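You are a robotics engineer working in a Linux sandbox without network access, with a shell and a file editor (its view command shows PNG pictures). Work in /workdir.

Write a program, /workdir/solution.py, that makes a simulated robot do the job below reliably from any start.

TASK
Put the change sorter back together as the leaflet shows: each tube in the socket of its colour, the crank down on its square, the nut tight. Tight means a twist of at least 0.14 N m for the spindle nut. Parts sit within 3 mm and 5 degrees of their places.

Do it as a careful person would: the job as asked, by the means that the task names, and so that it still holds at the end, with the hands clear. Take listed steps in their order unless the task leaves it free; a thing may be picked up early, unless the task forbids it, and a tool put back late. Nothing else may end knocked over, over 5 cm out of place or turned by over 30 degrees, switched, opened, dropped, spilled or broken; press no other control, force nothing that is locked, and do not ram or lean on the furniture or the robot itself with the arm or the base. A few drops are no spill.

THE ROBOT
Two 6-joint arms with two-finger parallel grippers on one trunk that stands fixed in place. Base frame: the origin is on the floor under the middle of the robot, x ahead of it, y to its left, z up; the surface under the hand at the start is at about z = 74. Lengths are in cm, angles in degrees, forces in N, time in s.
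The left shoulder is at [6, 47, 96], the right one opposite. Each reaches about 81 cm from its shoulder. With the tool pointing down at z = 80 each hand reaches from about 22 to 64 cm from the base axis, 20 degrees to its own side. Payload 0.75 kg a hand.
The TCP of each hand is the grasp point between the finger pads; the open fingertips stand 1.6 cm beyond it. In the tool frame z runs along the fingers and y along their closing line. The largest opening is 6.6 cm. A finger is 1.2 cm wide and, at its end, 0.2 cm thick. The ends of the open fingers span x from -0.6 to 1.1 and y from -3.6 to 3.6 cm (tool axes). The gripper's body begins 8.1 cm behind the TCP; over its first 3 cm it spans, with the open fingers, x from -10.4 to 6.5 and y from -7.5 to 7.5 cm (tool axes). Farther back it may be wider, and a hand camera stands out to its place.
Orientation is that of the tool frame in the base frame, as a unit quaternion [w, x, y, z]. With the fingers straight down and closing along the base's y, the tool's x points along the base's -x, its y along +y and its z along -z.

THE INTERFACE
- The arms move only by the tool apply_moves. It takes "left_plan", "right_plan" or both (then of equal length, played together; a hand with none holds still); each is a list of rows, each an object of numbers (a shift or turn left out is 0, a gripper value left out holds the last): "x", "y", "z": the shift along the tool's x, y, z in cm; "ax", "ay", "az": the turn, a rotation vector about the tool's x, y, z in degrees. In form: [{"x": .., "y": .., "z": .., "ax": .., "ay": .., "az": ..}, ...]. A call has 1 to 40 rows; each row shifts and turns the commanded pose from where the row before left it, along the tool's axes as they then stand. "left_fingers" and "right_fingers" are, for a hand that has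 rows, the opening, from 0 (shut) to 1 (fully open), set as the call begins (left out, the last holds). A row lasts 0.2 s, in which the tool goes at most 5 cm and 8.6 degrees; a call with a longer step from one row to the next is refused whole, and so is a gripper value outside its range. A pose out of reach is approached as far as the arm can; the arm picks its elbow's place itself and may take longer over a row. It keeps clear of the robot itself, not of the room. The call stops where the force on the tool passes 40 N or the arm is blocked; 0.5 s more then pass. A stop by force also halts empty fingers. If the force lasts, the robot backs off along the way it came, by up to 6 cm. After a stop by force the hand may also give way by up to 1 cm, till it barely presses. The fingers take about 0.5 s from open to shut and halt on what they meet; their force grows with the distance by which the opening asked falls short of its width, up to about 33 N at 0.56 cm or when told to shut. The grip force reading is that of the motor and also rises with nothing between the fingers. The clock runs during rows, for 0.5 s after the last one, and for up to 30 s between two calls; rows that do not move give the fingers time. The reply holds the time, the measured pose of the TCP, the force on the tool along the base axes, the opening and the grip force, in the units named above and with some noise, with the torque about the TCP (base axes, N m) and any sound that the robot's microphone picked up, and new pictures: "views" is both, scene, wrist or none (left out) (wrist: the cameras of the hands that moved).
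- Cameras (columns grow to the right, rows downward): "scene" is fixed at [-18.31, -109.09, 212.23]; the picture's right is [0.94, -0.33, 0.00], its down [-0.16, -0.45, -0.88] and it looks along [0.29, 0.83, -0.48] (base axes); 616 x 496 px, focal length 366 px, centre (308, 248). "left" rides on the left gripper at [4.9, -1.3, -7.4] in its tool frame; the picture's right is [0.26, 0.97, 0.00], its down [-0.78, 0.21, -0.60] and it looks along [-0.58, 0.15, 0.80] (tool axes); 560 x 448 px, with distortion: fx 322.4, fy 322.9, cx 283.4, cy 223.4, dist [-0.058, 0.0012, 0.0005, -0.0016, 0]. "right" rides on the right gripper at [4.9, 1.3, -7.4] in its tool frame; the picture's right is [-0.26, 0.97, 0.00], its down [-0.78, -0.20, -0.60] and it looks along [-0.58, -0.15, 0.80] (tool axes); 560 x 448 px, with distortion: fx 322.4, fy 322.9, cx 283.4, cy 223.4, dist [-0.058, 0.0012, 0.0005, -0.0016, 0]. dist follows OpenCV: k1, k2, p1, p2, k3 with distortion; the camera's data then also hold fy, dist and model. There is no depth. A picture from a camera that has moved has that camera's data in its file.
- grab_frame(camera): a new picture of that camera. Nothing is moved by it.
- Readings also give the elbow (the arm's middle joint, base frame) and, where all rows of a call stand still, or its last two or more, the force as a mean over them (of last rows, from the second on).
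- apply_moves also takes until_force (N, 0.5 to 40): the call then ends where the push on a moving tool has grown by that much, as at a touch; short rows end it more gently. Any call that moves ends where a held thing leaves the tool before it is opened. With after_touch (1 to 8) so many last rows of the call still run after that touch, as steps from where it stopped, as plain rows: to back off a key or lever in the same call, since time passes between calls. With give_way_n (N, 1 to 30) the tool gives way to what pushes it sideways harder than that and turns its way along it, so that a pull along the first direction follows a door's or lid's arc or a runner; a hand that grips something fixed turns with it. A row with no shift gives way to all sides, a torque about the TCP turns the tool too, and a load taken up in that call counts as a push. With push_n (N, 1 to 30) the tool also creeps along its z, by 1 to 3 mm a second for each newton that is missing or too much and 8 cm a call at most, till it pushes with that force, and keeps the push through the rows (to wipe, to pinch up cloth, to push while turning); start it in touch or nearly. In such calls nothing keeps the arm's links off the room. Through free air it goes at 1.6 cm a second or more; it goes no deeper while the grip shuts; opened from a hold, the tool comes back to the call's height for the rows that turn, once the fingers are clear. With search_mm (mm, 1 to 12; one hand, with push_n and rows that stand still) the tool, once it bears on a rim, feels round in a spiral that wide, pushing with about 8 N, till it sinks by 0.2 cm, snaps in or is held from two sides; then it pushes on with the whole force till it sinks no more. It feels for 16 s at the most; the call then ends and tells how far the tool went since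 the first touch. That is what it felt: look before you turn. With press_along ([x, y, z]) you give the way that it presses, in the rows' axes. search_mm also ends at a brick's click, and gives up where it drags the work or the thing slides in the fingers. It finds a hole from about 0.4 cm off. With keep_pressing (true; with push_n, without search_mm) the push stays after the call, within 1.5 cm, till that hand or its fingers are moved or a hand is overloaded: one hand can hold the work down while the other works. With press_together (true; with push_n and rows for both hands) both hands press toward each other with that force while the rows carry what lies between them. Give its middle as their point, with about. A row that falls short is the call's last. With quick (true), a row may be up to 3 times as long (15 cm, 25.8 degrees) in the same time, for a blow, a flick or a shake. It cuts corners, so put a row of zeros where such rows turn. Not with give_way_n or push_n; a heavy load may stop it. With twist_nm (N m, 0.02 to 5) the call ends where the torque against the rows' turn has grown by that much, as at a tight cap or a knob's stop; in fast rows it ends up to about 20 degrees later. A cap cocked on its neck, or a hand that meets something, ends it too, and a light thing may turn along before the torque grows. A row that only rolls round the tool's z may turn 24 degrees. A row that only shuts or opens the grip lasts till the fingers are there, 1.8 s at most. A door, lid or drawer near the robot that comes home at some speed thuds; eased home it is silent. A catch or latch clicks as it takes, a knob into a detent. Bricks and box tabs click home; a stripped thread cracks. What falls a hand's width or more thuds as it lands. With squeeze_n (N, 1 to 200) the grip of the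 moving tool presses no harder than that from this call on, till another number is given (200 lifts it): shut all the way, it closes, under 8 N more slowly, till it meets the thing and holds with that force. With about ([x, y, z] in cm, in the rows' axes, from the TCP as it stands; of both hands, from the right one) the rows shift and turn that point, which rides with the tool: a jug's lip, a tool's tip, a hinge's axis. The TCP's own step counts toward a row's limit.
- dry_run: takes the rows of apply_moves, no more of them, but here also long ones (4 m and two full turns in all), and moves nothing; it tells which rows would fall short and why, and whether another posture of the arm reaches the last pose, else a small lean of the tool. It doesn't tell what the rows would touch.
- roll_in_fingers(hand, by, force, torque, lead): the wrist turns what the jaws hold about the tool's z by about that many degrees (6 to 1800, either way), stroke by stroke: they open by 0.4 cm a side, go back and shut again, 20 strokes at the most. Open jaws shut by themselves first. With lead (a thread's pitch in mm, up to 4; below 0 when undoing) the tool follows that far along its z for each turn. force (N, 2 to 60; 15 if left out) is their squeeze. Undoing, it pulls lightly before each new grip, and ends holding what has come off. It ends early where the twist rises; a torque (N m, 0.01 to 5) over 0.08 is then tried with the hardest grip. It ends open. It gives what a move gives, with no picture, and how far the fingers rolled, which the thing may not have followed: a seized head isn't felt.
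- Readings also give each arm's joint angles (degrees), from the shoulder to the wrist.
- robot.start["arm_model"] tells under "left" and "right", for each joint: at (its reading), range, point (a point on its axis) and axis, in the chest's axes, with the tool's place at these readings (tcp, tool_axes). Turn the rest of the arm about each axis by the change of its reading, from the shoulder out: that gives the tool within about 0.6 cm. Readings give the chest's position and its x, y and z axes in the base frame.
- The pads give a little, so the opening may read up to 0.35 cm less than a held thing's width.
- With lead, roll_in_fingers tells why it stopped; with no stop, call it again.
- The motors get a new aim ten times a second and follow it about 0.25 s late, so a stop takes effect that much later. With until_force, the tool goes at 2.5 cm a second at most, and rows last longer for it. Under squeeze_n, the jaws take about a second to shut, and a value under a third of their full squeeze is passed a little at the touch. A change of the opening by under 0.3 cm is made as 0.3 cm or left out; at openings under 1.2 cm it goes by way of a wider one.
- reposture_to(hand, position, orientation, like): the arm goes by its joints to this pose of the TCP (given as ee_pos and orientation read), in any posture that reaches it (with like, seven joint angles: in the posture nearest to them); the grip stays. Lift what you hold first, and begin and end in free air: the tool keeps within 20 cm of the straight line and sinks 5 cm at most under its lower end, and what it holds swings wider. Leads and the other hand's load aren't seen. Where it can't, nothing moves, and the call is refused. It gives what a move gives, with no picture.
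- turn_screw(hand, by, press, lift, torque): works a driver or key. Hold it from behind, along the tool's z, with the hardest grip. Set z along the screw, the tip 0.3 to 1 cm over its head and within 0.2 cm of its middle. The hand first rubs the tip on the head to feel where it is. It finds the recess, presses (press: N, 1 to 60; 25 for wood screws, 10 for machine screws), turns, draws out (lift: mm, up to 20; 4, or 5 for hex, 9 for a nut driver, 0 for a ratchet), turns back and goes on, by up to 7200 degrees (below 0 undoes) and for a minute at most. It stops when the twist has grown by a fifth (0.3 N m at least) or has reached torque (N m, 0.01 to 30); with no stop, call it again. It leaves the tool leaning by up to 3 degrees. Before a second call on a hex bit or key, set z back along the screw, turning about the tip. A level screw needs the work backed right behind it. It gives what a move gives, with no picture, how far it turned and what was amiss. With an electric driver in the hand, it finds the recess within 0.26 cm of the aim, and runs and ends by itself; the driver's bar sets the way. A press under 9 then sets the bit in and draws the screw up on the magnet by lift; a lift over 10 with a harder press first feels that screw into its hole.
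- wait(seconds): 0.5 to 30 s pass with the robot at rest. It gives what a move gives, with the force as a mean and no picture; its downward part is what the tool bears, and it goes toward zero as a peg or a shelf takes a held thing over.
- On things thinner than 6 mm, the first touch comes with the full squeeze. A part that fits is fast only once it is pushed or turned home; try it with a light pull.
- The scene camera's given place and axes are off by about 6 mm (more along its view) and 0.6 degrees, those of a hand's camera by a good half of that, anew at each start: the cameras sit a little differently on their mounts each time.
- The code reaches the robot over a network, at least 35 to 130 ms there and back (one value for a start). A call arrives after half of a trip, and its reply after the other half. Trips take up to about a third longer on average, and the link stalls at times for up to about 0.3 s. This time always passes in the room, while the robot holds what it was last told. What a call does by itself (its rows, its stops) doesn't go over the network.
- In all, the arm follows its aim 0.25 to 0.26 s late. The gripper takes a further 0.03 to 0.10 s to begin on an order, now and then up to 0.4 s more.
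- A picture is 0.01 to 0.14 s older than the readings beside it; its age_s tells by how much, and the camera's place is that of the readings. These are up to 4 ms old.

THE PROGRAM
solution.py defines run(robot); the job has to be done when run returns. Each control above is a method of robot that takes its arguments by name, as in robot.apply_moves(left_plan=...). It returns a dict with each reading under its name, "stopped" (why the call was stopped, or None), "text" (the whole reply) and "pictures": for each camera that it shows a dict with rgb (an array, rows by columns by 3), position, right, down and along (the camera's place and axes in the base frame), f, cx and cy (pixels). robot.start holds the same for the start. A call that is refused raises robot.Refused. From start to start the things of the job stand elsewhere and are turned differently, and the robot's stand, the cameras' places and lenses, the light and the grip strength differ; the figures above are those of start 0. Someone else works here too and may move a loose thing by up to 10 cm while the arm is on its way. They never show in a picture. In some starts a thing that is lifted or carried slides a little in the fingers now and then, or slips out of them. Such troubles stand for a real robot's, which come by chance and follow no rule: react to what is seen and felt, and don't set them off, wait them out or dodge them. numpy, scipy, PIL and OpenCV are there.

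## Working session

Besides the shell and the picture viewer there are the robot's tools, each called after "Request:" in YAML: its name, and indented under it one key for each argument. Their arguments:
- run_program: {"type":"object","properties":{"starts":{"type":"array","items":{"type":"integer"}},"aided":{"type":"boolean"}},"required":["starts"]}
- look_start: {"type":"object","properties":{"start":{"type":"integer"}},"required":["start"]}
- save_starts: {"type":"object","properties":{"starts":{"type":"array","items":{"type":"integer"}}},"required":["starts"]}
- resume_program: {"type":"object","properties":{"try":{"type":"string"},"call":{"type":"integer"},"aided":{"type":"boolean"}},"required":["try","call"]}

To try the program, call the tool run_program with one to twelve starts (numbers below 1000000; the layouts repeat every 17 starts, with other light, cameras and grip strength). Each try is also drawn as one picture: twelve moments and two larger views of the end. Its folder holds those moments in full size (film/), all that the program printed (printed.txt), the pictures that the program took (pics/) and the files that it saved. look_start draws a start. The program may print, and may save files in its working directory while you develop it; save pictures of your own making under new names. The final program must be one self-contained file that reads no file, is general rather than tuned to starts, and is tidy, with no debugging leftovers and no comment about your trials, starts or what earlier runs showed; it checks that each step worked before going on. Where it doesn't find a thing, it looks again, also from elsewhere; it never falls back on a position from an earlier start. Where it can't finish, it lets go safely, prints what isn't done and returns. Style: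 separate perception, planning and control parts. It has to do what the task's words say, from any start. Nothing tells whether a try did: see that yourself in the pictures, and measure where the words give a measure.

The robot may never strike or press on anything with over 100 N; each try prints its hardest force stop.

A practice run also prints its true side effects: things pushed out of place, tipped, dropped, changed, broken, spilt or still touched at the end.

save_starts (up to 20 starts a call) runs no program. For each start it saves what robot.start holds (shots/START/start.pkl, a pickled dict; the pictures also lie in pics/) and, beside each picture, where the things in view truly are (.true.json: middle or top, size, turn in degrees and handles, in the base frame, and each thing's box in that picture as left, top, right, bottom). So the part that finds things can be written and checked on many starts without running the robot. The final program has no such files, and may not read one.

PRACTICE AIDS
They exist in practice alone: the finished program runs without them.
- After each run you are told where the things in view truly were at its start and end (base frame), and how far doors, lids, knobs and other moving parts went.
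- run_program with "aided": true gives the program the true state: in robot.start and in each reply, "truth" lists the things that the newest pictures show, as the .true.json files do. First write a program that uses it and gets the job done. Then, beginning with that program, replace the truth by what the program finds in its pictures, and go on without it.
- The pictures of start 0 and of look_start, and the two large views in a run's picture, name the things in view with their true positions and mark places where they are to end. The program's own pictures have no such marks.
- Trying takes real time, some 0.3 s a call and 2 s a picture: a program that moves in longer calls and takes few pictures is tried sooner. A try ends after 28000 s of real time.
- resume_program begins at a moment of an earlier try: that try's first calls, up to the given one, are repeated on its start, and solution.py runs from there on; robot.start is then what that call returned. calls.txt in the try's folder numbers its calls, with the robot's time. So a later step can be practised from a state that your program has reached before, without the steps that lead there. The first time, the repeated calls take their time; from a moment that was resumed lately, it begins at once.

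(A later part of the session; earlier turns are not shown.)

```bash
cd /workdir && cat src/d_perception.py
```

```text
# =============================================================================
# Perception: pictures, and outlines fitted to them
# =============================================================================

# Spans of hue (degrees), saturation and brightness, against the table as grey of brightness 1.
COLOUR_SPANS = {TEAL: ((141, 178), (0.11, 0.5), (0.15, 1.2)),
                GREEN: ((100, 145), (0.13, 1.0), (0.12, 1.4)),
                RED: ((-12, 12), (0.25, 1.0), (0.15, 2.2)),
                BLUE: ((206, 258), (0.2, 1.0), (0.1, 1.6)),
                ORANGE: ((14, 28), (0.38, 1.0), (0.18, 2.2)),
                YELLOW: ((43, 58), (0.28, 1.0), (0.45, 2.4)),
                CREAM: ((32, 60), (0.09, 0.32), (0.45, 1.9)),
                BLACK: ((-60, 300), (0.0, 0.3), (0.0, 0.58)),
                BRASS: ((34, 60), (0.34, 1.0), (0.3, 2.4)),
                WOOD: ((26, 35), (0.27, 0.62), (0.5, 1.8))}

# The visible points of an outline: in the body's axes, and in the picture with their normals.
Trace = namedtuple('Trace', 'points pixels normals weights colours shown')
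# pose: the body in the camera's frame; information and gradient: what the picture tells about
# a twist of it; shown: the share of the outline in view; edges, colours: the shares that match.
Sighting = namedtuple('Sighting', 'pose information gradient shown edges colours')


class Lens:
    """Projection of a hand camera."""

    def __init__(self, data):
        self.focal = np.array([data['f'], data.get('fy', data['f'])])
        self.centre = np.array([data['cx'], data['cy']])
        self.distortion = np.array(data.get('dist', np.zeros(5)), float)
        self.size = np.array(data['rgb'].shape[1::-1])

    def project(self, points):
        x, y = np.moveaxis(points[..., :2] / np.maximum(points[..., 2:], 0.3), -1, 0)
        k1, k2, p1, p2, k3 = self.distortion
        r = np.minimum(x * x + y * y, 2.5)
        gain = 1 + r * (k1 + r * (k2 + r * k3))
        bent = np.stack([x * gain + 2 * p1 * x * y + p2 * (r + 2 * x * x),
                         y * gain + 2 * p2 * x * y + p1 * (r + 2 * y * y)], -1)
        return bent * self.focal + self.centre

    def rays(self, pixels):
        matrix = np.r_[np.c_[np.diag(self.focal), self.centre], [[0, 0, 1]]]
        flat = cv2.undistortPoints(np.reshape(pixels, (-1, 1, 2)).astype(float), matrix, self.distortion)
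        return np.c_[flat[:, 0], np.ones(len(flat))]

    def sees(self, points, cover, border=4):
        """Which of the points, in the camera's axes, are in the picture and before its cover."""
        pixels = self.project(points)
        inside = (points[..., 2] > 2) & ((pixels > border) & (pixels < self.size - 1 - border)).all(-1)
        columns, rows = np.moveaxis(np.where(inside[..., None], pixels, 0).astype(int), -1, 0)
        return inside & (points[..., 2] < cover[rows, columns])

    def cover(self, hands, margin, balls=()):
        """Depth of the robot at each pixel, from its hands (pose, opening) and balls (centre, radius)."""
        patches = []
        for tool, opening in hands:
            for finger in transform(tool, finger_corners(opening, np.linspace(1.62, -7.3, 15))):
                patches += list(np.concatenate([finger[1:], finger[:-1]], 1))
        circle = turn('z', np.arange(0, 360, 30))[:, :2, 0]
        for centre, radius in balls:
            across = unit(np.cross(centre, [0, 1, 0]))
            patches.append(centre + radius * circle @ [across, np.cross(unit(centre), across)])
        patches = [points for points in patches if unit(points)[:, 2].max() > 0.55]
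        depth = np.full(self.size[::-1], np.inf, np.float32)
        for points in sorted(patches, key=lambda points: -points[:, 2].mean()):
            cv2.fillConvexPoly(depth, cv2.convexHull(self.project(points).astype(np.int32)),
                               points[:, 2].mean())
        return cv2.erode(depth, np.ones((2 * margin + 1,) * 2, np.uint8))


def sample(image, pixels):
    return cv2.remap(image, pixels.astype(np.float32), None, cv2.INTER_LINEAR,
                     borderMode=cv2.BORDER_REPLICATE)


def slopes(image):
    return [cv2.Sobel(image, cv2.CV_32F, *order, scale=1 / 8) for order in ((1, 0), (0, 1))]


def edge_worth(slope, level):
    """How surely, from 0 to 1, a slope of colour at this brightness is an edge."""
    contrast = (slope / (0.02 + 0.05 * level)) ** 2
    return contrast / (contrast + 2)


class Picture:
    """A hand camera's picture, scaled to the table's colour."""

    def __init__(self, hand, lens, rgb, white, cover):
        self.hand, self.lens, self.cover = hand, lens, cover
        self.image = cv2.GaussianBlur(rgb / white, (0, 0), 0.6).astype(np.float32)
        across, down = slopes(self.image)
        xx, xy, yy = (cv2.transform(a * b, np.ones((1, 3))) for a, b in
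                      ((across, across), (across, down), (down, down)))
        worth = edge_worth(np.sqrt(xx + yy), cv2.cvtColor(self.image, cv2.COLOR_RGB2GRAY)) / (xx + yy + 1e-9)
        # Twice an edge's direction, as a vector, so that crossing edges cancel out.
        self.edge_field = cv2.GaussianBlur(cv2.merge([(xx - yy) * worth, 2 * xy * worth]), (0, 0), 1.5)
        self.hsv = cv2.cvtColor(cv2.GaussianBlur(self.image, (0, 0), 0.7), cv2.COLOR_RGB2HSV)
        self.hsv[..., 0] = (self.hsv[..., 0] + 60) % 360 - 60
        self._masks, self._borders = {}, {}

    def mask(self, colour):
        if colour not in self._masks:
            low, high = np.array(COLOUR_SPANS[colour], float).T
            self._masks[colour] = (cv2.inRange(self.hsv, low, high) > 0).astype(np.float32)
        return self._masks[colour]

    def border_field(self, colour):
        """Vectors that point out of the patches of a colour, about 1 long at their borders."""
        if colour not in self._borders:
            self._borders[colour] = -6.0 * cv2.merge(slopes(cv2.GaussianBlur(self.mask(colour), (0, 0), 2.5)))
        return self._borders[colour]

    def blobs(self, colour, least_area):
        """Middles and areas of the patches of a colour, largest first."""
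        mask = (self.mask(colour) * np.isinf(self.cover)).astype(np.uint8)
        mask = cv2.morphologyEx(mask, cv2.MORPH_CLOSE, np.ones((3, 3), np.uint8))
        _, _, stats, middles = cv2.connectedComponentsWithStats(mask)
        order = [i for i in 1 + np.argsort(-stats[1:, 4]) if stats[i, 4] >= least_area]
        return middles[order], stats[order, 4]


def trace(shape, pose, picture, others=()):
    """The outline of a body at a pose in the camera's frame, less what the other bodies hide."""
    lens, eye = picture.lens, inverse(pose)[:3, 3]
    outline = shape.outline(eye)
    seen = np.flatnonzero(~shape.hides(outline.probes, eye))
    whole = len(seen)
    seen = seen[lens.sees(transform(pose, outline.points[seen]), picture.cover)]
    for other, other_pose in others:
        local = transform(inverse(other_pose) @ pose, np.vstack([outline.probes[seen], eye]))
        seen = seen[~other.hides(local[:-1], local[-1])]
    points, tangents, outward, rim, colours, _ = (column[seen] for column in outline)
    placed = transform(pose, points)
    pixels = lens.project(placed)
    along, out = (100 * (lens.project(transform(pose, points + 0.01 * way)) - pixels)
                  for way in (tangents, outward))
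    normals = unit(along) @ [[0, 1], [-1, 0]]
    normals *= np.where((out * normals).sum(1, keepdims=True) < 0, -1, 1)
    kept = np.linalg.norm(along, axis=1) * placed[:, 2] > 0.25 * lens.focal[0]
    weights = np.where(rim, 1.0, 0.4) * np.where(colours == GLASS, 0.3, 1.0)
    columns = points, pixels, normals, weights, np.where(rim, colours, ANY)
    return Trace(*(column[kept] for column in columns), len(seen) / max(whole, 1))


def pixel_slopes(lens, pose, points):
    """How the pixels of a body's points move with a twist of its pose (n x 2 x 6)."""
    placed = transform(pose, points)
    pixels = lens.project(placed)
    shifts = np.stack([1e3 * (lens.project(placed + 1e-3 * axis) - pixels) for axis in pose[:3, :3].T], -1)
    return np.concatenate([shifts, np.cross(points[:, None], shifts)], -1)


def seek_outline(shape, pose, spread, picture, others, random):
    """The pose, within its covariance, whose outline lies best on the picture; and its score."""
    found = trace(shape, pose, picture, others)
    if len(found.points) < 8:
        return pose, -np.inf
    points, pixels, normals, weights, colours = (column[::len(found.points) // 110 + 1] for column in found[:5])
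    motion = pixel_slopes(picture.lens, pose, points)
    doubled = np.c_[normals[:, 0] ** 2 - normals[:, 1] ** 2, 2 * normals.prod(1)]
    root = np.linalg.cholesky(spread)
    best, width = np.zeros(6), 1.3 * np.eye(6)
    for count in (900, 300, 200, 200):
        draws = np.vstack([best, best + random.standard_normal((count, 6)) @ width.T])
        moved = pixels + (draws @ (motion @ root).reshape(-1, 6).T).reshape(len(draws), -1, 2)
        match = np.einsum('kni,ni->kn', sample(picture.edge_field, moved), doubled)
        for colour in set(colours) & set(COLOUR_SPANS):
            chosen = colours == colour
            match[:, chosen] += np.einsum('kni,ni->kn', sample(picture.border_field(colour), moved[:, chosen]),
                                          normals[chosen])
        scores = match @ weights / weights.sum() - 0.004 * (draws ** 2).sum(1)
        order = np.argsort(-scores)
        best, leaders = draws[order[0]], draws[order[:24]]
        width = np.linalg.cholesky(0.6 * np.cov(leaders.T) + 0.05 * width @ width.T)
    return pose @ twist_pose(root @ best), scores.max() * found.shown ** 0.5


def edge_candidates(picture, found, reach):
    """Offsets and worths of the edges that cross each point's normal."""
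    steps = np.arange(-reach - 1, reach + 1.01, 0.5)
    lines = found.pixels[:, None] + steps[:, None] * found.normals[:, None]
    sideways = (found.normals @ [[0, 1], [-1, 0]])[:, None]
    profile = sum(sample(picture.image, lines + aside * sideways) for aside in (-1.2, 0, 1.2)) / 3
    slope = np.linalg.norm(profile[:, 2:] - profile[:, :-2], axis=2)
    before, here, after = slope[:, :-2], slope[:, 1:-1], slope[:, 2:]
    fine = np.clip(0.25 * (before - after) / np.minimum(before - 2 * here + after, -1e-9), -0.3, 0.3)
    peaks = (here >= before) & (here > after)
    return steps[2:-2] + fine, peaks * edge_worth(here, profile[:, 2:-2].mean(2))


def fit_outline(shape, pose, expected, spread, picture, others, reaches=(6, 3)):
    """Draws a pose onto the picture's edges, held to the expected one by its covariance."""
    prior = np.linalg.inv(spread)
    for reach in reaches:
        found = trace(shape, pose, picture, others)
        if len(found.points) < 8:
            return None
        offsets, worths = edge_candidates(picture, found, reach)
        motion = np.einsum('ni,nij->nj', found.normals, pixel_slopes(picture.lens, pose, found.points))
        strain, step = pose_twist(inverse(expected) @ pose), np.zeros(6)
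        rows = np.arange(len(motion))
        for scale in np.repeat(np.maximum(reach * np.array([0.5, 0.35, 0.25, 0.2]), 0.6), 2):
            misses = offsets - (motion @ step)[:, None]
            chosen = (worths / (1 + (misses / scale) ** 2)).argmax(1)
            miss, worth = misses[rows, chosen], found.weights * worths[rows, chosen]
            weighted = motion.T * worth / (1 + (miss / scale) ** 2) ** 2 / max(1, scale ** 2)
            information = weighted @ motion
            step += np.linalg.solve(information + prior, weighted @ miss - prior @ (strain + step))
        pose = pose @ twist_pose(step)
    inside = found.pixels + ((motion @ step - 2.0)[:, None] * found.normals)
    matches = [sample(picture.mask(colour), inside[None, found.colours == colour])[0]
               for colour in set(found.colours) & set(COLOUR_SPANS)]
    return Sighting(pose, information, prior @ (strain + step), found.shown,
                    (worth / (1 + miss ** 2)).sum() / found.weights.sum(),
                    np.concatenate(matches).mean() if matches else 0.6)


class Fingers:
    """The edges by which a hand's own camera sees its fingers."""

    # Two ends, measured from the pad, the span between them that is used, and the way out.
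    EDGES = [((0.735, 0.146, 1.626), (1.769, 2.475, -3.5), (0.03, 0.65, 16), (1, 1, 0)),
             ((0.735, 0, 1.626), (-0.259, 0, 1.597), (0.2, 0.8, 6), (0, -1, 0.2)),
             ((-0.259, 0, 1.597), (-2.448, 0.609, -4.5), (0.04, 0.8, 16), (0, -1, 0))]

    def __init__(self, opening):
        self.rows = []
        for (first, last, span, outward), side in product(self.EDGES, ([1, 1, 1], [1, -1, 1])):
            way = np.subtract(last, first)
            self.rows += [np.array([np.add(first, [0, opening / 2, 0]) + share * way, unit(way), outward]) * side
                          for share in np.linspace(*span)]

    def outline(self, eye):
        points, tangents, outward = np.swapaxes(self.rows, 0, 1)
        return Outline(points, tangents, outward, np.ones(len(points), bool), np.full(len(points), BLACK), points)

    def hides(self, points, eye):
        return np.zeros(len(points), bool)
```

```bash
cd /workdir && cat src/d_world.py; cat dev/lib.py dev/v2.py dev/v3.py
```

```text
# =============================================================================
# Perception: where the hands and the parts truly are
# =============================================================================

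TABLE_LEVEL = 74.0
WORK_AREA = np.array([[16, -56], [86, 62]])
TABLE_SPOTS = np.array([(x, y, 0) for x in np.arange(25, 82, 3.0) for y in np.arange(-52, 58, 3.0)])


def covariance(lengths, angles):
    """Covariance of a twist with these standard deviations."""
    return np.diag(np.r_[np.broadcast_to(lengths, 3), np.radians(np.broadcast_to(angles, 3))] ** 2)


def on_table(length, angle):
    return covariance((length, length, 0.005), (0.05, 0.05, angle))


class World:
    """A Kalman filter over the errors of both arms and the poses of the parts.

    Each pose is kept in the frame of its holder: the table, a hand or another part.
    """

    OFFSETS = np.array([1.3, 1.2, 1.1, 2.7, 2.2, 3.2])
    GIVE = np.array([0, 0.4, 0.6, 0.3, 0.3, 0])
    FLEX = np.array([0.1, 0.1, 0.12, 0.15, 0.15, 0.15])
    FLEX_TRAVEL = 40.0
    MODEL_ERROR = covariance(0.012, 0.12)

    def __init__(self, start):
        cameras = [hand + ' camera' for hand in HANDS]
        sizes = {**dict.fromkeys(HANDS, 18), **dict.fromkeys(['table', *cameras, *PARTS], 6)}
        ends = np.cumsum(list(sizes.values()))
        self.slots = {name: slice(end - size, end) for (name, size), end in zip(sizes.items(), ends)}
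        self.spread = np.zeros((ends[-1],) * 2)
        self.linkages = {hand: Linkage(hand) for hand in HANDS}
        self.holders, self.poses, self.joints, self.openings = {}, {}, {}, {}
        self.put('table', None, shift(z=TABLE_LEVEL), covariance((0, 0, 0.3), 0))
        for hand, camera in zip(HANDS, cameras):
            self.put(camera, hand, CAMERA_MOUNT[hand], covariance(0.25, 0.4))
            self.joints[hand] = read_joints(hand, start)
            self._block(hand)[:] = np.diag(np.r_[self.OFFSETS, self.GIVE, self.FLEX] ** 2)
        self.read(start)

    def _block(self, name):
        return self.spread[self.slots[name], self.slots[name]]

    def _map(self, name, rows):
        """Makes the errors of one name this linear function of all the errors."""
        change = np.eye(len(self.spread))
        change[self.slots[name]] = rows
        self.spread = change @ self.spread @ change.T

    def read(self, reply):
        """Takes in the readings of a reply."""
        for hand in HANDS:
            joints = read_joints(hand, reply)
            kept = np.exp(-np.abs(joints - self.joints[hand]).max() / self.FLEX_TRAVEL)
            self.linkages[hand].errors[2] *= kept
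            self._map(hand, np.eye(len(self.spread))[self.slots[hand]] * np.repeat([1, 1, kept], 6)[:, None])
            self._block(hand)[12:, 12:] += np.diag(self.FLEX ** 2) * (1 - kept ** 2)
            self.joints[hand], self.openings[hand] = joints, reply[hand + '_gripper_width']

    def locate(self, name):
        """A pose in the base frame, and the twist there that each of the errors gives it."""
        motion = np.zeros((6, len(self.spread)))
        if name is None:
            return np.eye(4), motion
        if name in HANDS:
            frames, pose = self.linkages[name].chain(self.joints[name])
            twists = joint_twists(frames)
            motion[:, self.slots[name]] = np.hstack([twists, twists * joint_loads(self.joints[name]), twists])
        else:
            holder, motion = self.locate(self.holders[name])
            pose = holder @ self.poses[name]
            motion[:, self.slots[name]] = adjoint(pose)
        return pose, motion

    def between(self, frame, name):
        """A pose in the frame of another, and the twist in its own axes that each error gives it."""
        (origin, origin_motion), (pose, motion) = self.locate(frame), self.locate(name)
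        return inverse(origin) @ pose, adjoint(inverse(pose)) @ (motion - origin_motion)

    def pose(self, name, frame=None):
        return self.between(frame, name)[0]

    def doubt(self, name, frame=None):
        """Covariance of a pose in the frame of another."""
        motion = self.between(frame, name)[1]
        return motion @ self.spread @ motion.T

    def knows(self, name):
        """Whether the place of a thing, and of all that holds it, is known."""
        return name is None or name in HANDS or (name in self.holders and self.knows(self.holders[name]))

    def parts(self):
        return [name for name in PARTS if self.knows(name)]

    def put(self, name, holder, pose, spread):
        self.holders[name], self.poses[name] = holder, pose
        self._map(name, 0)
        self._block(name)[:] = spread

    def forget(self, name):
        del self.holders[name], self.poses[name]

    def loosen(self, name, spread):
        self._block(name)[:] += spread

    def play(self, name, slide, give=0.0):
        """Covariance of how a held part slides and swings on the pads, and how they give."""
        carry = adjoint(inverse(self.poses[name]) @ shift(z=0.7))
        return carry @ covariance((slide, give, slide), (10 * give, 25 * slide, 10 * give)) @ carry.T

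    def hand_over(self, name, holder, spread):
        """Gives a part, where it is, to another holder."""
        self.poses[name], motion = self.between(holder, name)
        self.holders[name] = holder
        self._map(name, motion)
        self.loosen(name, spread)

    def observe(self, frame, name, pose, information, gradient=0):
        """Takes in what is known of a pose in the frame of another."""
        total, identity = np.zeros(len(self.spread)), np.eye(len(self.spread))
        for _ in range(3):
            estimate, motion = self.between(frame, name)
            pull = motion.T @ (gradient - information @ pose_twist(inverse(pose) @ estimate))
            damping = np.linalg.inv(identity + self.spread @ motion.T @ information @ motion)
            step = damping @ (self.spread @ pull - total)
            total += step
            for hand in HANDS:
                self.linkages[hand].errors += step[self.slots[hand]].reshape(3, 6)
            for body in self.poses:
                self.poses[body] = self.poses[body] @ twist_pose(step[self.slots[body]])
        spread = damping @ self.spread
        self.spread = (spread + spread.T) / 2

    def take_in(self, hand, name, sighting):
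        """Takes in a sighting by a hand's camera, trusting it no more than the models deserve."""
        share = np.linalg.inv(np.eye(6) + sighting.information @ self.MODEL_ERROR)
        self.observe(hand + ' camera', name, sighting.pose, share @ sighting.information, share @ sighting.gradient)

    def balls(self, hand):
        """Centres and radii of balls that cover an arm, without its fingers."""
        return self.linkages[hand].balls(self.joints[hand], BODY_BALLS)


def is_good(seen):
    return seen is not None and seen.edges > 0.42 and seen.colours > np.interp(seen.edges, [0.6, 0.75], [0.5, 0.25])


class Vision:
    """Finds the parts in the hand cameras' pictures and keeps the world up to date."""

    def __init__(self, world, start):
        self.world = world
        self.lenses = {hand: Lens(start['pictures'][hand]) for hand in HANDS}
        self.greys = {hand: [] for hand in HANDS}
        self.misses = dict.fromkeys(PARTS, 0)
        self.random = np.random.default_rng(0)
        self.log = []

    def develop(self, hand, data):
        """The picture that a hand's camera has just taken, by the table's colour in its first ones."""
        lens, rgb, greys, cover = self.lenses[hand], data['rgb'], self.greys[hand], self.cover(hand)
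        if len(greys) < 5:
            spots = transform(self.world.pose('table', hand + ' camera'), TABLE_SPOTS[TABLE_SPOTS[:, 0] < 68])
            spots = spots[lens.sees(spots, cover) & (np.linalg.norm(spots, axis=1) > 25)]
            if len(spots) > 35:
                greys.append(np.median(sample(cv2.blur(rgb, (5, 5)), lens.project(spots)[None])[0], 0))
        return Picture(hand, lens, rgb, np.median(greys or rgb[np.isinf(cover)], 0), cover)

    def cover(self, hand):
        """Depth of the robot at each pixel of a hand's camera."""
        world, camera = self.world, hand + ' camera'
        centres, radii = world.balls(OTHER_HAND[hand])
        return self.lenses[hand].cover([(world.pose(each, camera), world.openings[each]) for each in HANDS], 3,
                                       zip(transform(inverse(world.pose(camera)), centres), radii))

    def calibrate(self, picture):
        """Finds how the camera sits on its hand from the empty fingers."""
        world, hand = self.world, picture.hand
        fingers, expected = Fingers(world.openings[hand]), world.pose(hand, hand + ' camera')
        spread = world.doubt(hand, hand + ' camera') + World.MODEL_ERROR
        picture.cover = np.full_like(picture.cover, np.inf)
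        pose, _ = seek_outline(fingers, expected, spread, picture, (), self.random)
        sighting = fit_outline(fingers, pose, expected, spread, picture, (), (12, 6, 3))
        if sighting and sighting.edges > 0.5:
            world.take_in(hand, hand, sighting)
        picture.cover = self.cover(hand)

    def others(self, picture, name, pose):
        """The parts that may hide some of a part at this pose, in the camera's frame."""
        world, shape, bodies = self.world, PARTS[name].shape, []
        middle = transform(pose, shape.centre[None])[0]
        places = {other: world.pose(other, picture.hand + ' camera') for other in world.parts()}
        places.update({other: pose @ world.poses[other] for other in world.poses if world.holders[other] == name})
        for other, place in places.items():
            body = PARTS[other].shape
            centre = transform(place, body.centre[None])[0]
            nearest = middle * np.clip(centre @ middle / (middle @ middle), 0, 1)
            if other != name and np.linalg.norm(centre - nearest) < shape.radius + body.radius:
                bodies.append((body, place))
        return bodies

    def sight(self, picture, name, slack=0):
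        """Fits a known part to the picture, near where it is thought to be."""
        camera, shape = picture.hand + ' camera', PARTS[name].shape
        expected = self.world.pose(name, camera)
        spread = self.world.doubt(name, camera) + 4 * World.MODEL_ERROR + slack
        others = self.others(picture, name, expected)
        pose, score = seek_outline(shape, expected, spread, picture, others, self.random)
        return fit_outline(shape, pose, expected, spread, picture, others) if np.isfinite(score) else None

    def track(self, picture, name):
        """Follows a part; tells if it is where it should be, or None if the picture cannot tell."""
        world = self.world
        if np.linalg.norm(world.pose(name, picture.hand + ' camera')[:3, 3]) > 62:
            return None
        seen = self.sight(picture, name)
        if seen is None or seen.shown < 0.12:
            return None
        if seen.edges < 0.58 or not is_good(seen):
            holder = world.holders[name]
            slack = (world.play(name, 0.3, 0.03) if holder in HANDS else
                     on_table(0.8, 6) if holder == 'table' else covariance(0.35, 5))
            loose = self.sight(picture, name, slack)
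            if is_good(loose) and loose.shown > 0.3 and loose.edges > seen.edges + 0.09:
                world.loosen(name, slack)
                seen = loose
        self.log.append((picture.hand, name, seen))
        if is_good(seen):
            world.take_in(picture.hand, name, seen)
            return True
        return False if seen.shown > 0.55 else None

    def seeds(self, picture, name):
        """Places over the table, not yet taken, at which the picture shows a part's key colour."""
        world, (colour, key, _) = self.world, PARTS[name].key
        camera = world.pose(picture.hand + ' camera', 'table')
        middles, areas = picture.blobs(colour, 25)
        if not len(areas):
            return []
        rays = picture.lens.rays(middles) @ camera[:3, :3].T
        depths = (key[2] - camera[2, 3]) / np.minimum(rays[:, 2], -1e-3)
        places = camera[:3, 3] + depths[:, None] * rays
        shares = areas * (depths / picture.lens.focal[0]) ** 2 / PARTS[name].patch
        usable = ((depths < 70) & (shares > 0.15) & (shares < 3.5)
                  & ((places[:, :2] > WORK_AREA[0]) & (places[:, :2] < WORK_AREA[1])).all(1))
        for other in world.parts():
            if other != name:
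                local, shape = transform(world.pose('table', other), places), PARTS[other].shape
                usable &= ((local < shape.low - 0.3) | (local > shape.high + 0.3))[:, :2].any(1)
        return places[usable][:4]

    def discover(self, picture, name):
        """The best sighting of a part standing anywhere on the table, and its pose there."""
        part, camera = PARTS[name], picture.hand + ' camera'
        table = self.world.pose('table', camera)
        eye, from_key, slack = inverse(table)[:3, 3], inverse(shift(*part.key[1])), part.key[2]
        guesses = []
        for place, yaw in product(self.seeds(picture, name), range(0, part.symmetry, 20)):
            guess = shift(*place) @ turn('z', yaw) @ from_key
            carry, ray = adjoint(inverse(guess)), unit(place - eye) @ guess[:3, :3]
            free = carry @ self.world.doubt('table', camera) @ carry.T + on_table(30, 9)
            across = (np.eye(3) - np.outer(ray, ray)) @ adjoint(from_key)[:3] / slack
            spread = np.linalg.inv(np.linalg.inv(free) + across.T @ across)
            others = self.others(picture, name, table @ guess)
            guesses.append((*seek_outline(part.shape, table @ guess, spread, picture, others, self.random),
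                            spread, others))
        sightings = []
        for pose, _, spread, others in sorted(guesses, key=lambda guess: -guess[1])[:3]:
            pose, _ = seek_outline(part.shape, pose, spread / 3, picture, others, self.random)
            sightings.append(fit_outline(part.shape, pose, pose, spread, picture, others))
        return max(filter(None, sightings), key=lambda seen: seen.edges * seen.colours * seen.shown ** 0.3, default=None)

    def find(self, picture, name):
        """Seeks a part anywhere on the table; tells if it was found."""
        world, seen = self.world, self.discover(picture, name)
        if not is_good(seen) or (seen.shown < 0.4 if name == 'base' else seen.shown < 0.8 or seen.colours < 0.7):
            return False
        pose = world.pose(picture.hand + ' camera', 'table') @ seen.pose
        world.put(name, 'table', shift(*pose[:2, 3]) @ turn('z', yaw_of(pose)), on_table(20, 30))
        world.take_in(picture.hand, name, seen)
        if name == 'stand' and 'shield' not in world.poses:
            world.put('shield', 'stand', shift(z=STAND_FLOOR), covariance((0.3, 0.05, 0.03), (2, 0.3, 0.5)))
        return True

    def update(self, pictures):
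        """Follows the known parts and seeks the missing ones; returns the names of those seen."""
        world, verdicts = self.world, {}
        for picture in pictures:
            for name in sorted(PARTS, key=lambda name: -PARTS[name].patch):
                if world.knows(name):
                    verdicts.setdefault(name, []).append(self.track(picture, name))
                elif name not in world.poses and name != 'shield' and (name == 'base' or world.knows('base')):
                    verdicts.setdefault(name, []).append(self.find(picture, name) or None)
        for name, verdict in verdicts.items():
            self.misses[name] = 0 if any(verdict) else self.misses[name] + verdict.count(False)
        return {name for name, verdict in verdicts.items() if any(verdict)}
"""dev: loads the src modules into one namespace"""
import os;os.environ['OMP_NUM_THREADS']=os.environ['OPENBLAS_NUM_THREADS']='1'
import glob,sys,time,pickle
sys.path.insert(0,'/workdir/dev')
for _f in sorted(glob.glob('/workdir/src/*.py')): exec(compile(open(_f).read(),_f,'exec'))
np.set_printoptions(precision=2,suppress=True,linewidth=200)
TRUE={'change sorter base':'base','front shield':'shield','coin rail':'rail','hopper bowl':'bowl','pocket disc':'disc','hand crank':'crank','spindle nut':'nut','shield stand':'stand'}
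def true_poses(things):
    out={}
    for t in things:
        n=TRUE.get(t['name'],t['name']);T=shift(*t['centre'][:2],t['foot_top_z'][0])@turn('z',t['yaw'])
        out[n]=T@{'bowl':shift(y=0.45),'crank':shift(x=-0.88)}.get(n,shift())
    if 'shield' in out and 'stand' not in out: out['stand']=out['shield']@shift(z=-.4)
    return out
def layout(s):
    import json
    return true_poses([t for c in ('scene','left','right') for t in json.load(open(f'/workdir/shots/{s%17}/pics/000_{c}.true.json'))['things']])
def records(run):
    d=run if os.path.isdir(str(run)) else glob.glob('/workdir/runs/%s*'%run)[0]
    out=[]
    with open(d+'/rec.pkl','rb') as f:
        while True:
            try: x=pickle.load(f)
            except (EOFError,pickle.UnpicklingError): break
            if x[0]!='note' and x[2].get('pictures'):
                for v in x[2]['pictures'].values(): v['rgb']=cv2.imdecode(v['rgb'],1)
            out.append(x)
    return out
def montage(ims,cols,path='/workdir/v/a.png',scale=1,labels=None):
    ims=[cv2.resize(i,None,fx=scale,fy=scale,interpolation=cv2.INTER_AREA if scale<1 else cv2.INTER_CUBIC) for i in ims]
    h=max(i.shape[0] for i in ims);w=max(i.shape[1] for i in ims);out=np.zeros((h*-(-len(ims)//cols),w*cols,3),np.uint8)
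    for k,i in enumerate(ims):
        y,x=k//cols*h,k%cols*w;out[y:y+i.shape[0],x:x+i.shape[1]]=i[:,:,::-1]
        cv2.putText(out,str(k if labels is None else labels[k]),(x+2,y+14),0,0.5,(0,255,255),1)
    cv2.imwrite(path,out)
def views(run):
    """(hand, reply) of each wrist picture"""
    return [(h,x[2]) for x in records(run) if x[0]!='note' and x[2].get('pictures') for h in x[2]['pictures'] if h!='scene']
def overlay(pic,items,scale=2):
    im=np.clip(pic.image*135,0,255).astype(np.uint8);im=cv2.resize(im,None,fx=scale,fy=scale,interpolation=cv2.INTER_CUBIC)
    for k,(sh,T) in enumerate(items):
        t=trace(sh,T,pic,[x for j,x in enumerate(items) if j!=k])
        for p,w in zip(t.pixels,t.weights): cv2.circle(im,tuple(np.round(((p+0.5)*scale-0.5)*16).astype(int)),10,(255,255,0) if w>.5 else (255,0,255),-1,cv2.LINE_AA,4)
    return im
def overlay_world(world,pic,scale=2): return overlay(pic,[(PARTS[n].shape,world.pose(n,pic.hand+' camera')) for n in world.parts()],scale)
def plot(series,w=560,h=300,title=''):
    """series: list of (x,y,colour)"""
    X=np.concatenate([s[0] for s in series]);Y=np.concatenate([s[1] for s in series]);im=np.full((h,w,3),255,np.uint8)
    x0,x1,y0,y1=X.min(),X.max()+1e-9,Y.min(),Y.max()+1e-9
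    for x,y,c in series:
        P=np.c_[(np.array(x)-x0)/(x1-x0)*(w-20)+10,h-10-(np.array(y)-y0)/(y1-y0)*(h-30)].astype(np.int32)
        cv2.polylines(im,[P],False,c,1)
        for p in P: cv2.circle(im,tuple(map(int,p)),2,c,-1)
    cv2.putText(im,'%s x %.2f..%.2f y %.2f..%.2f'%(title,x0,x1,y0,y1),(30,14),0,.45,(0,0,0),1);return im
def load_job(run,n=None):
    """job as it was after the look at call n (or the last), and that look's pictures"""
    R=records(run);G={'Workbench':type('W',(),{'look':0}),'np':np}
    looks=[(i,x[2]) for i,x in enumerate(R) if x[0]=='note' and x[1]=='look' and (n is None or x[2]['n']<=n)];i,L=looks[-1]
    src=open('/workdir/dev/rec.py').read();src=src[src.index('def _restore'):src.index('def checkpoint')];exec(src,globals())
    reply=[x for x in R[:i] if x[0]=='apply_moves'][-1][2]
    class Rb: start=reply
    j=_restore(Rb,L['state']);pics=[j.bench.vision.develop(h,reply['pictures'][h]) for h in HANDS if h in reply['pictures']];j.bench.pictures=pics
    return j,pics
def note(*a): print(*[np.r_[x[:3],np.degrees(x[3:])] if isinstance(x,np.ndarray) and x.shape==(6,) else x for x in a])
def checkpoint(*a): pass
from lib import *
# usage: v2.py run n1 n2 ... : pictures of the looks at these calls, with the world overlaid
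run=sys.argv[1];ims=[];lab=[]
for n in sys.argv[2:]:
    raw=n.endswith('r');n=int(n.rstrip('r'))
    j,p=load_job(run,n)
    for pic in p: ims.append(overlay(pic,[],1.4) if raw else overlay_world(j.world,pic,1.4));lab.append('%d %s'%(n,pic.hand))
montage(ims,2,labels=lab)
from lib import *
# usage: v3.py run call hand x0 y0 x1 y1 scale [gamma] ... crops of raw pictures
a=sys.argv[1:];ims=[]
while a:
    run,n,h,x0,y0,x1,y1,s=a[:8];a=a[8:]
    R=[x for x in records(run) if x[0] not in('note',)];off=0
    j,p=load_job(run,int(n));pic=[q for q in p if q.hand[0]==h][0]
    im=(np.clip(pic.image*.6,0,1)**.6*255).astype(np.uint8)[int(y0):int(y1),int(x0):int(x1)];ims.append(cv2.resize(im,None,fx=float(s),fy=float(s),interpolation=cv2.INTER_CUBIC))
montage(ims,len(ims))
```

```bash
cd /workdir && cat dev/refit.py dev/v4.py dev/sub.py; python3 dev/v2.py 026_start41 237r 251r 251
```

```text
from lib import *
def all_looks(run,every=1,lo=0,hi=1e9):
    R=records(run);src=open('/workdir/dev/rec.py').read();exec(src[src.index('def _restore'):src.index('def checkpoint')],globals());last=None;k=0
    for x in R:
        if x[0]=='apply_moves': last=x[2]
        if x[0]=='note' and x[1]=='look' and lo<=x[2]['n']<=hi:
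            k+=1
            if k%every: continue
            class Rb: start=last
            j=_restore(Rb,x[2]['state'])
            yield x[2]['n'],j,[j.bench.vision.develop(h,last['pictures'][h]) for h in HANDS if h in last['pictures']]
def collect(name,specs,near=32,least=.25):
    out=[]
    for spec in specs:
        for n,j,pics in all_looks(*spec):
            w=j.world
            if name not in w.poses: continue
            for p in pics:
                cam=p.hand+' camera';T=w.pose(name,cam)
                if np.linalg.norm(transform(T,PARTS[name].shape.centre[None]))>near: continue
                oth=j.bench.vision.others(p,name,T);t=trace(PARTS[name].shape,T,p,oth)
                if t.shown>least:
                    p.edge_field=None;out.append([p,T,T,w.doubt(name,cam)+covariance(.1,.7),oth,(spec[0],n,p.hand)])
    return out
def refit(build,P,data,free,reaches=(8,6,4,3,2,2),prior=.3):
    P=dict(P)
    for reach in reaches:
        S=build(**P);D=[build(**{**P,k:P[k]+1e-4}) for k in free];H=np.eye(len(free))/prior**2;g=np.zeros(len(free));q=[]
        for d in data:
            p,T0,T,C,oth,_=d;s=fit_outline(S,T,T0,C,p,oth,(reach,))
            if s is None: continue
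            d[2]=T=s.pose;f=trace(S,T,p,oth);off,wo=edge_candidates(p,f,reach);sc=max(.35*reach,.6)
            c=(wo/(1+(off/sc)**2)).argmax(1);r=np.arange(len(c));m=off[r,c];wt=f.weights*wo[r,c]/(1+(m/sc)**2)**2
            J=np.einsum('ni,nij->nj',f.normals,pixel_slopes(p.lens,T,f.points));K=[]
            for E in D:
                e=trace(E,T,p,oth)
                K.append(((e.pixels-f.pixels)*f.normals).sum(1)/1e-4 if len(e.pixels)==len(f.pixels) else None)
            if any(k is None for k in K): continue
            K=np.array(K).T;K[np.abs(K)>300]=0;Pi=np.linalg.inv(C);A=np.linalg.inv(J.T*wt@J+Pi);B=K.T*wt@J
            H+=K.T*wt@K-B@A@B.T;g+=K.T*wt@m-B@A@(J.T*wt@m-Pi@pose_twist(inverse(T0)@T));q.append(s.edges)
        st=np.linalg.solve(H,g)*1.5
        for k,x in zip(free,st): P[k]+=x
        print(reach,len(q),'edges %.3f'%np.mean(q),' '.join('%s=%.3f'%(k,P[k]) for k in free),flush=True)
    print('sd',dict(zip(free,np.sqrt(np.diag(np.linalg.inv(H))).round(3).tolist())));return P
from lib import *
# usage: v4.py run name scale size call... : crops round a point of a part (name:x,y,z), overlaid and raw
run,what,s,size=sys.argv[1:5];s=float(s);size=int(size);ims=[];lab=[]
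for n in sys.argv[5:]:
    j,p=load_job(run,int(n));w=j.world
    for pic in p:
      for wh in what.split('/'):
        name,pt=wh.split(':');P=transform(w.pose(name,pic.hand+' camera'),np.array([eval(pt)],float))
        if not pic.lens.sees(P,np.full_like(pic.cover,np.inf))[0]: continue
        u,v=(pic.lens.project(P)[0]*s).astype(int);pic.image=np.clip(pic.image*.6,0,1)**.6*255/135
        for im in (overlay(pic,[],s),overlay_world(w,pic,s)):
            im=cv2.copyMakeBorder(im,size,size,size,size,0);ims.append(im[v+size//2:v+size*3//2,u+size//2:u+size*3//2]);lab.append('%s %s'%(n,pic.hand))
montage(ims,4,labels=lab)
def sub(p,*pairs):
    p='/workdir/src/'+p if '/' not in p else p
    s=open(p).read()
    for a,b in pairs:
        assert s.count(a)==1,(p,a,s.count(a))
        s=s.replace(a,b)
    open(p,'w').write(s)
```

View /workdir/v/a.png

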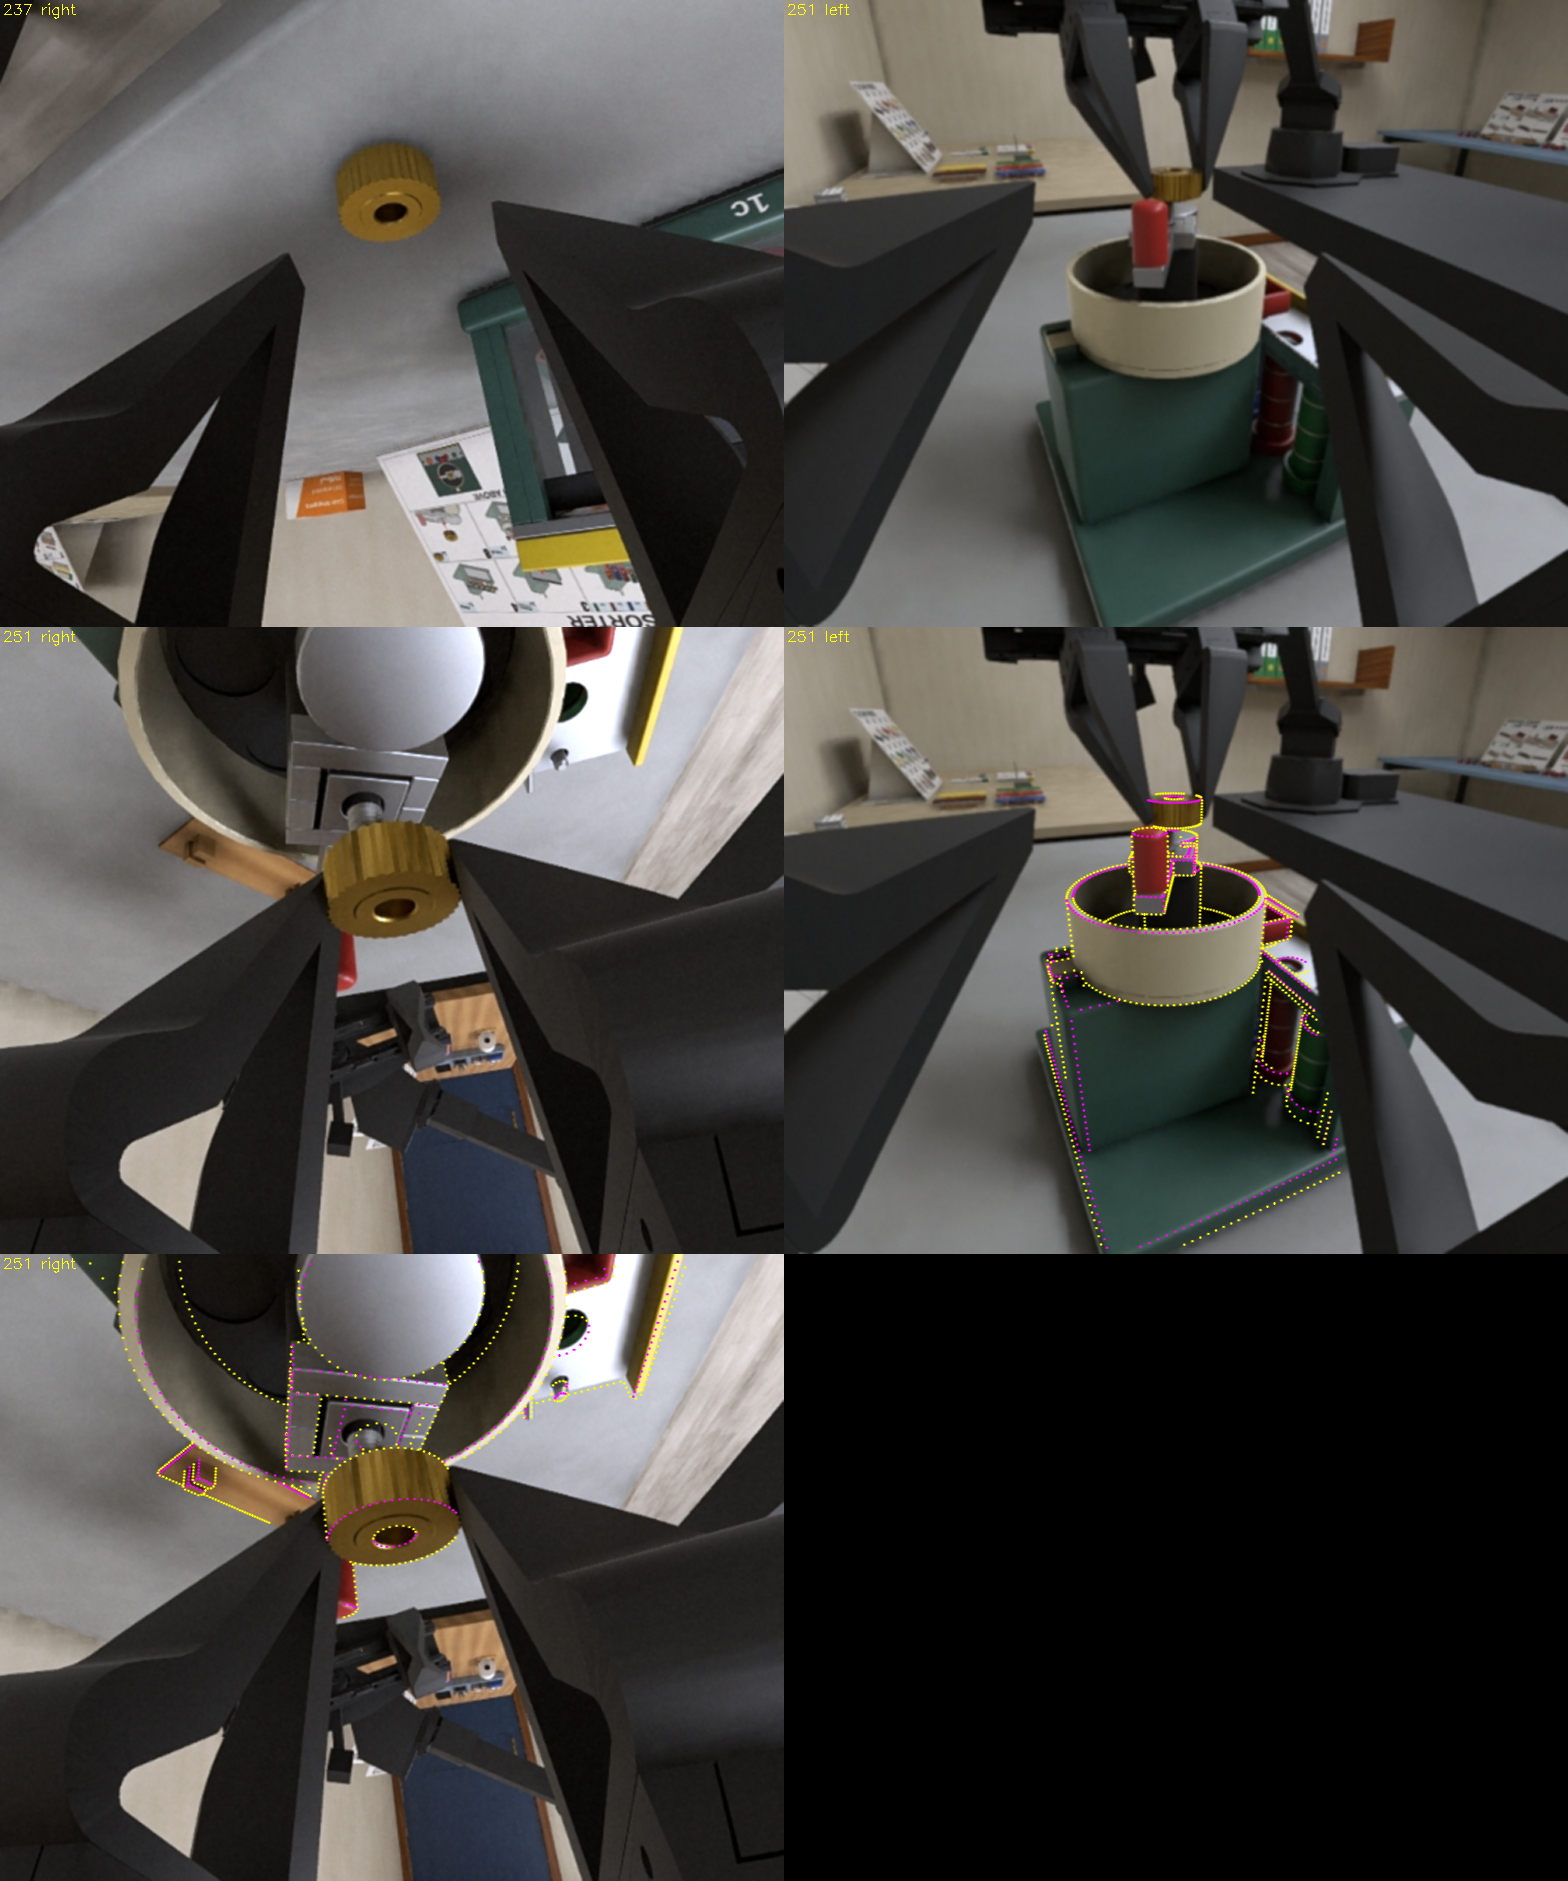

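```bash
cd /workdir && python3 dev/v3.py 026_start41 237 r 220 90 340 190 6 026_start41 251 r 210 110 350 240 5 026_start41 251 l 240 100 330 190 7
```

```text
(no output)
```

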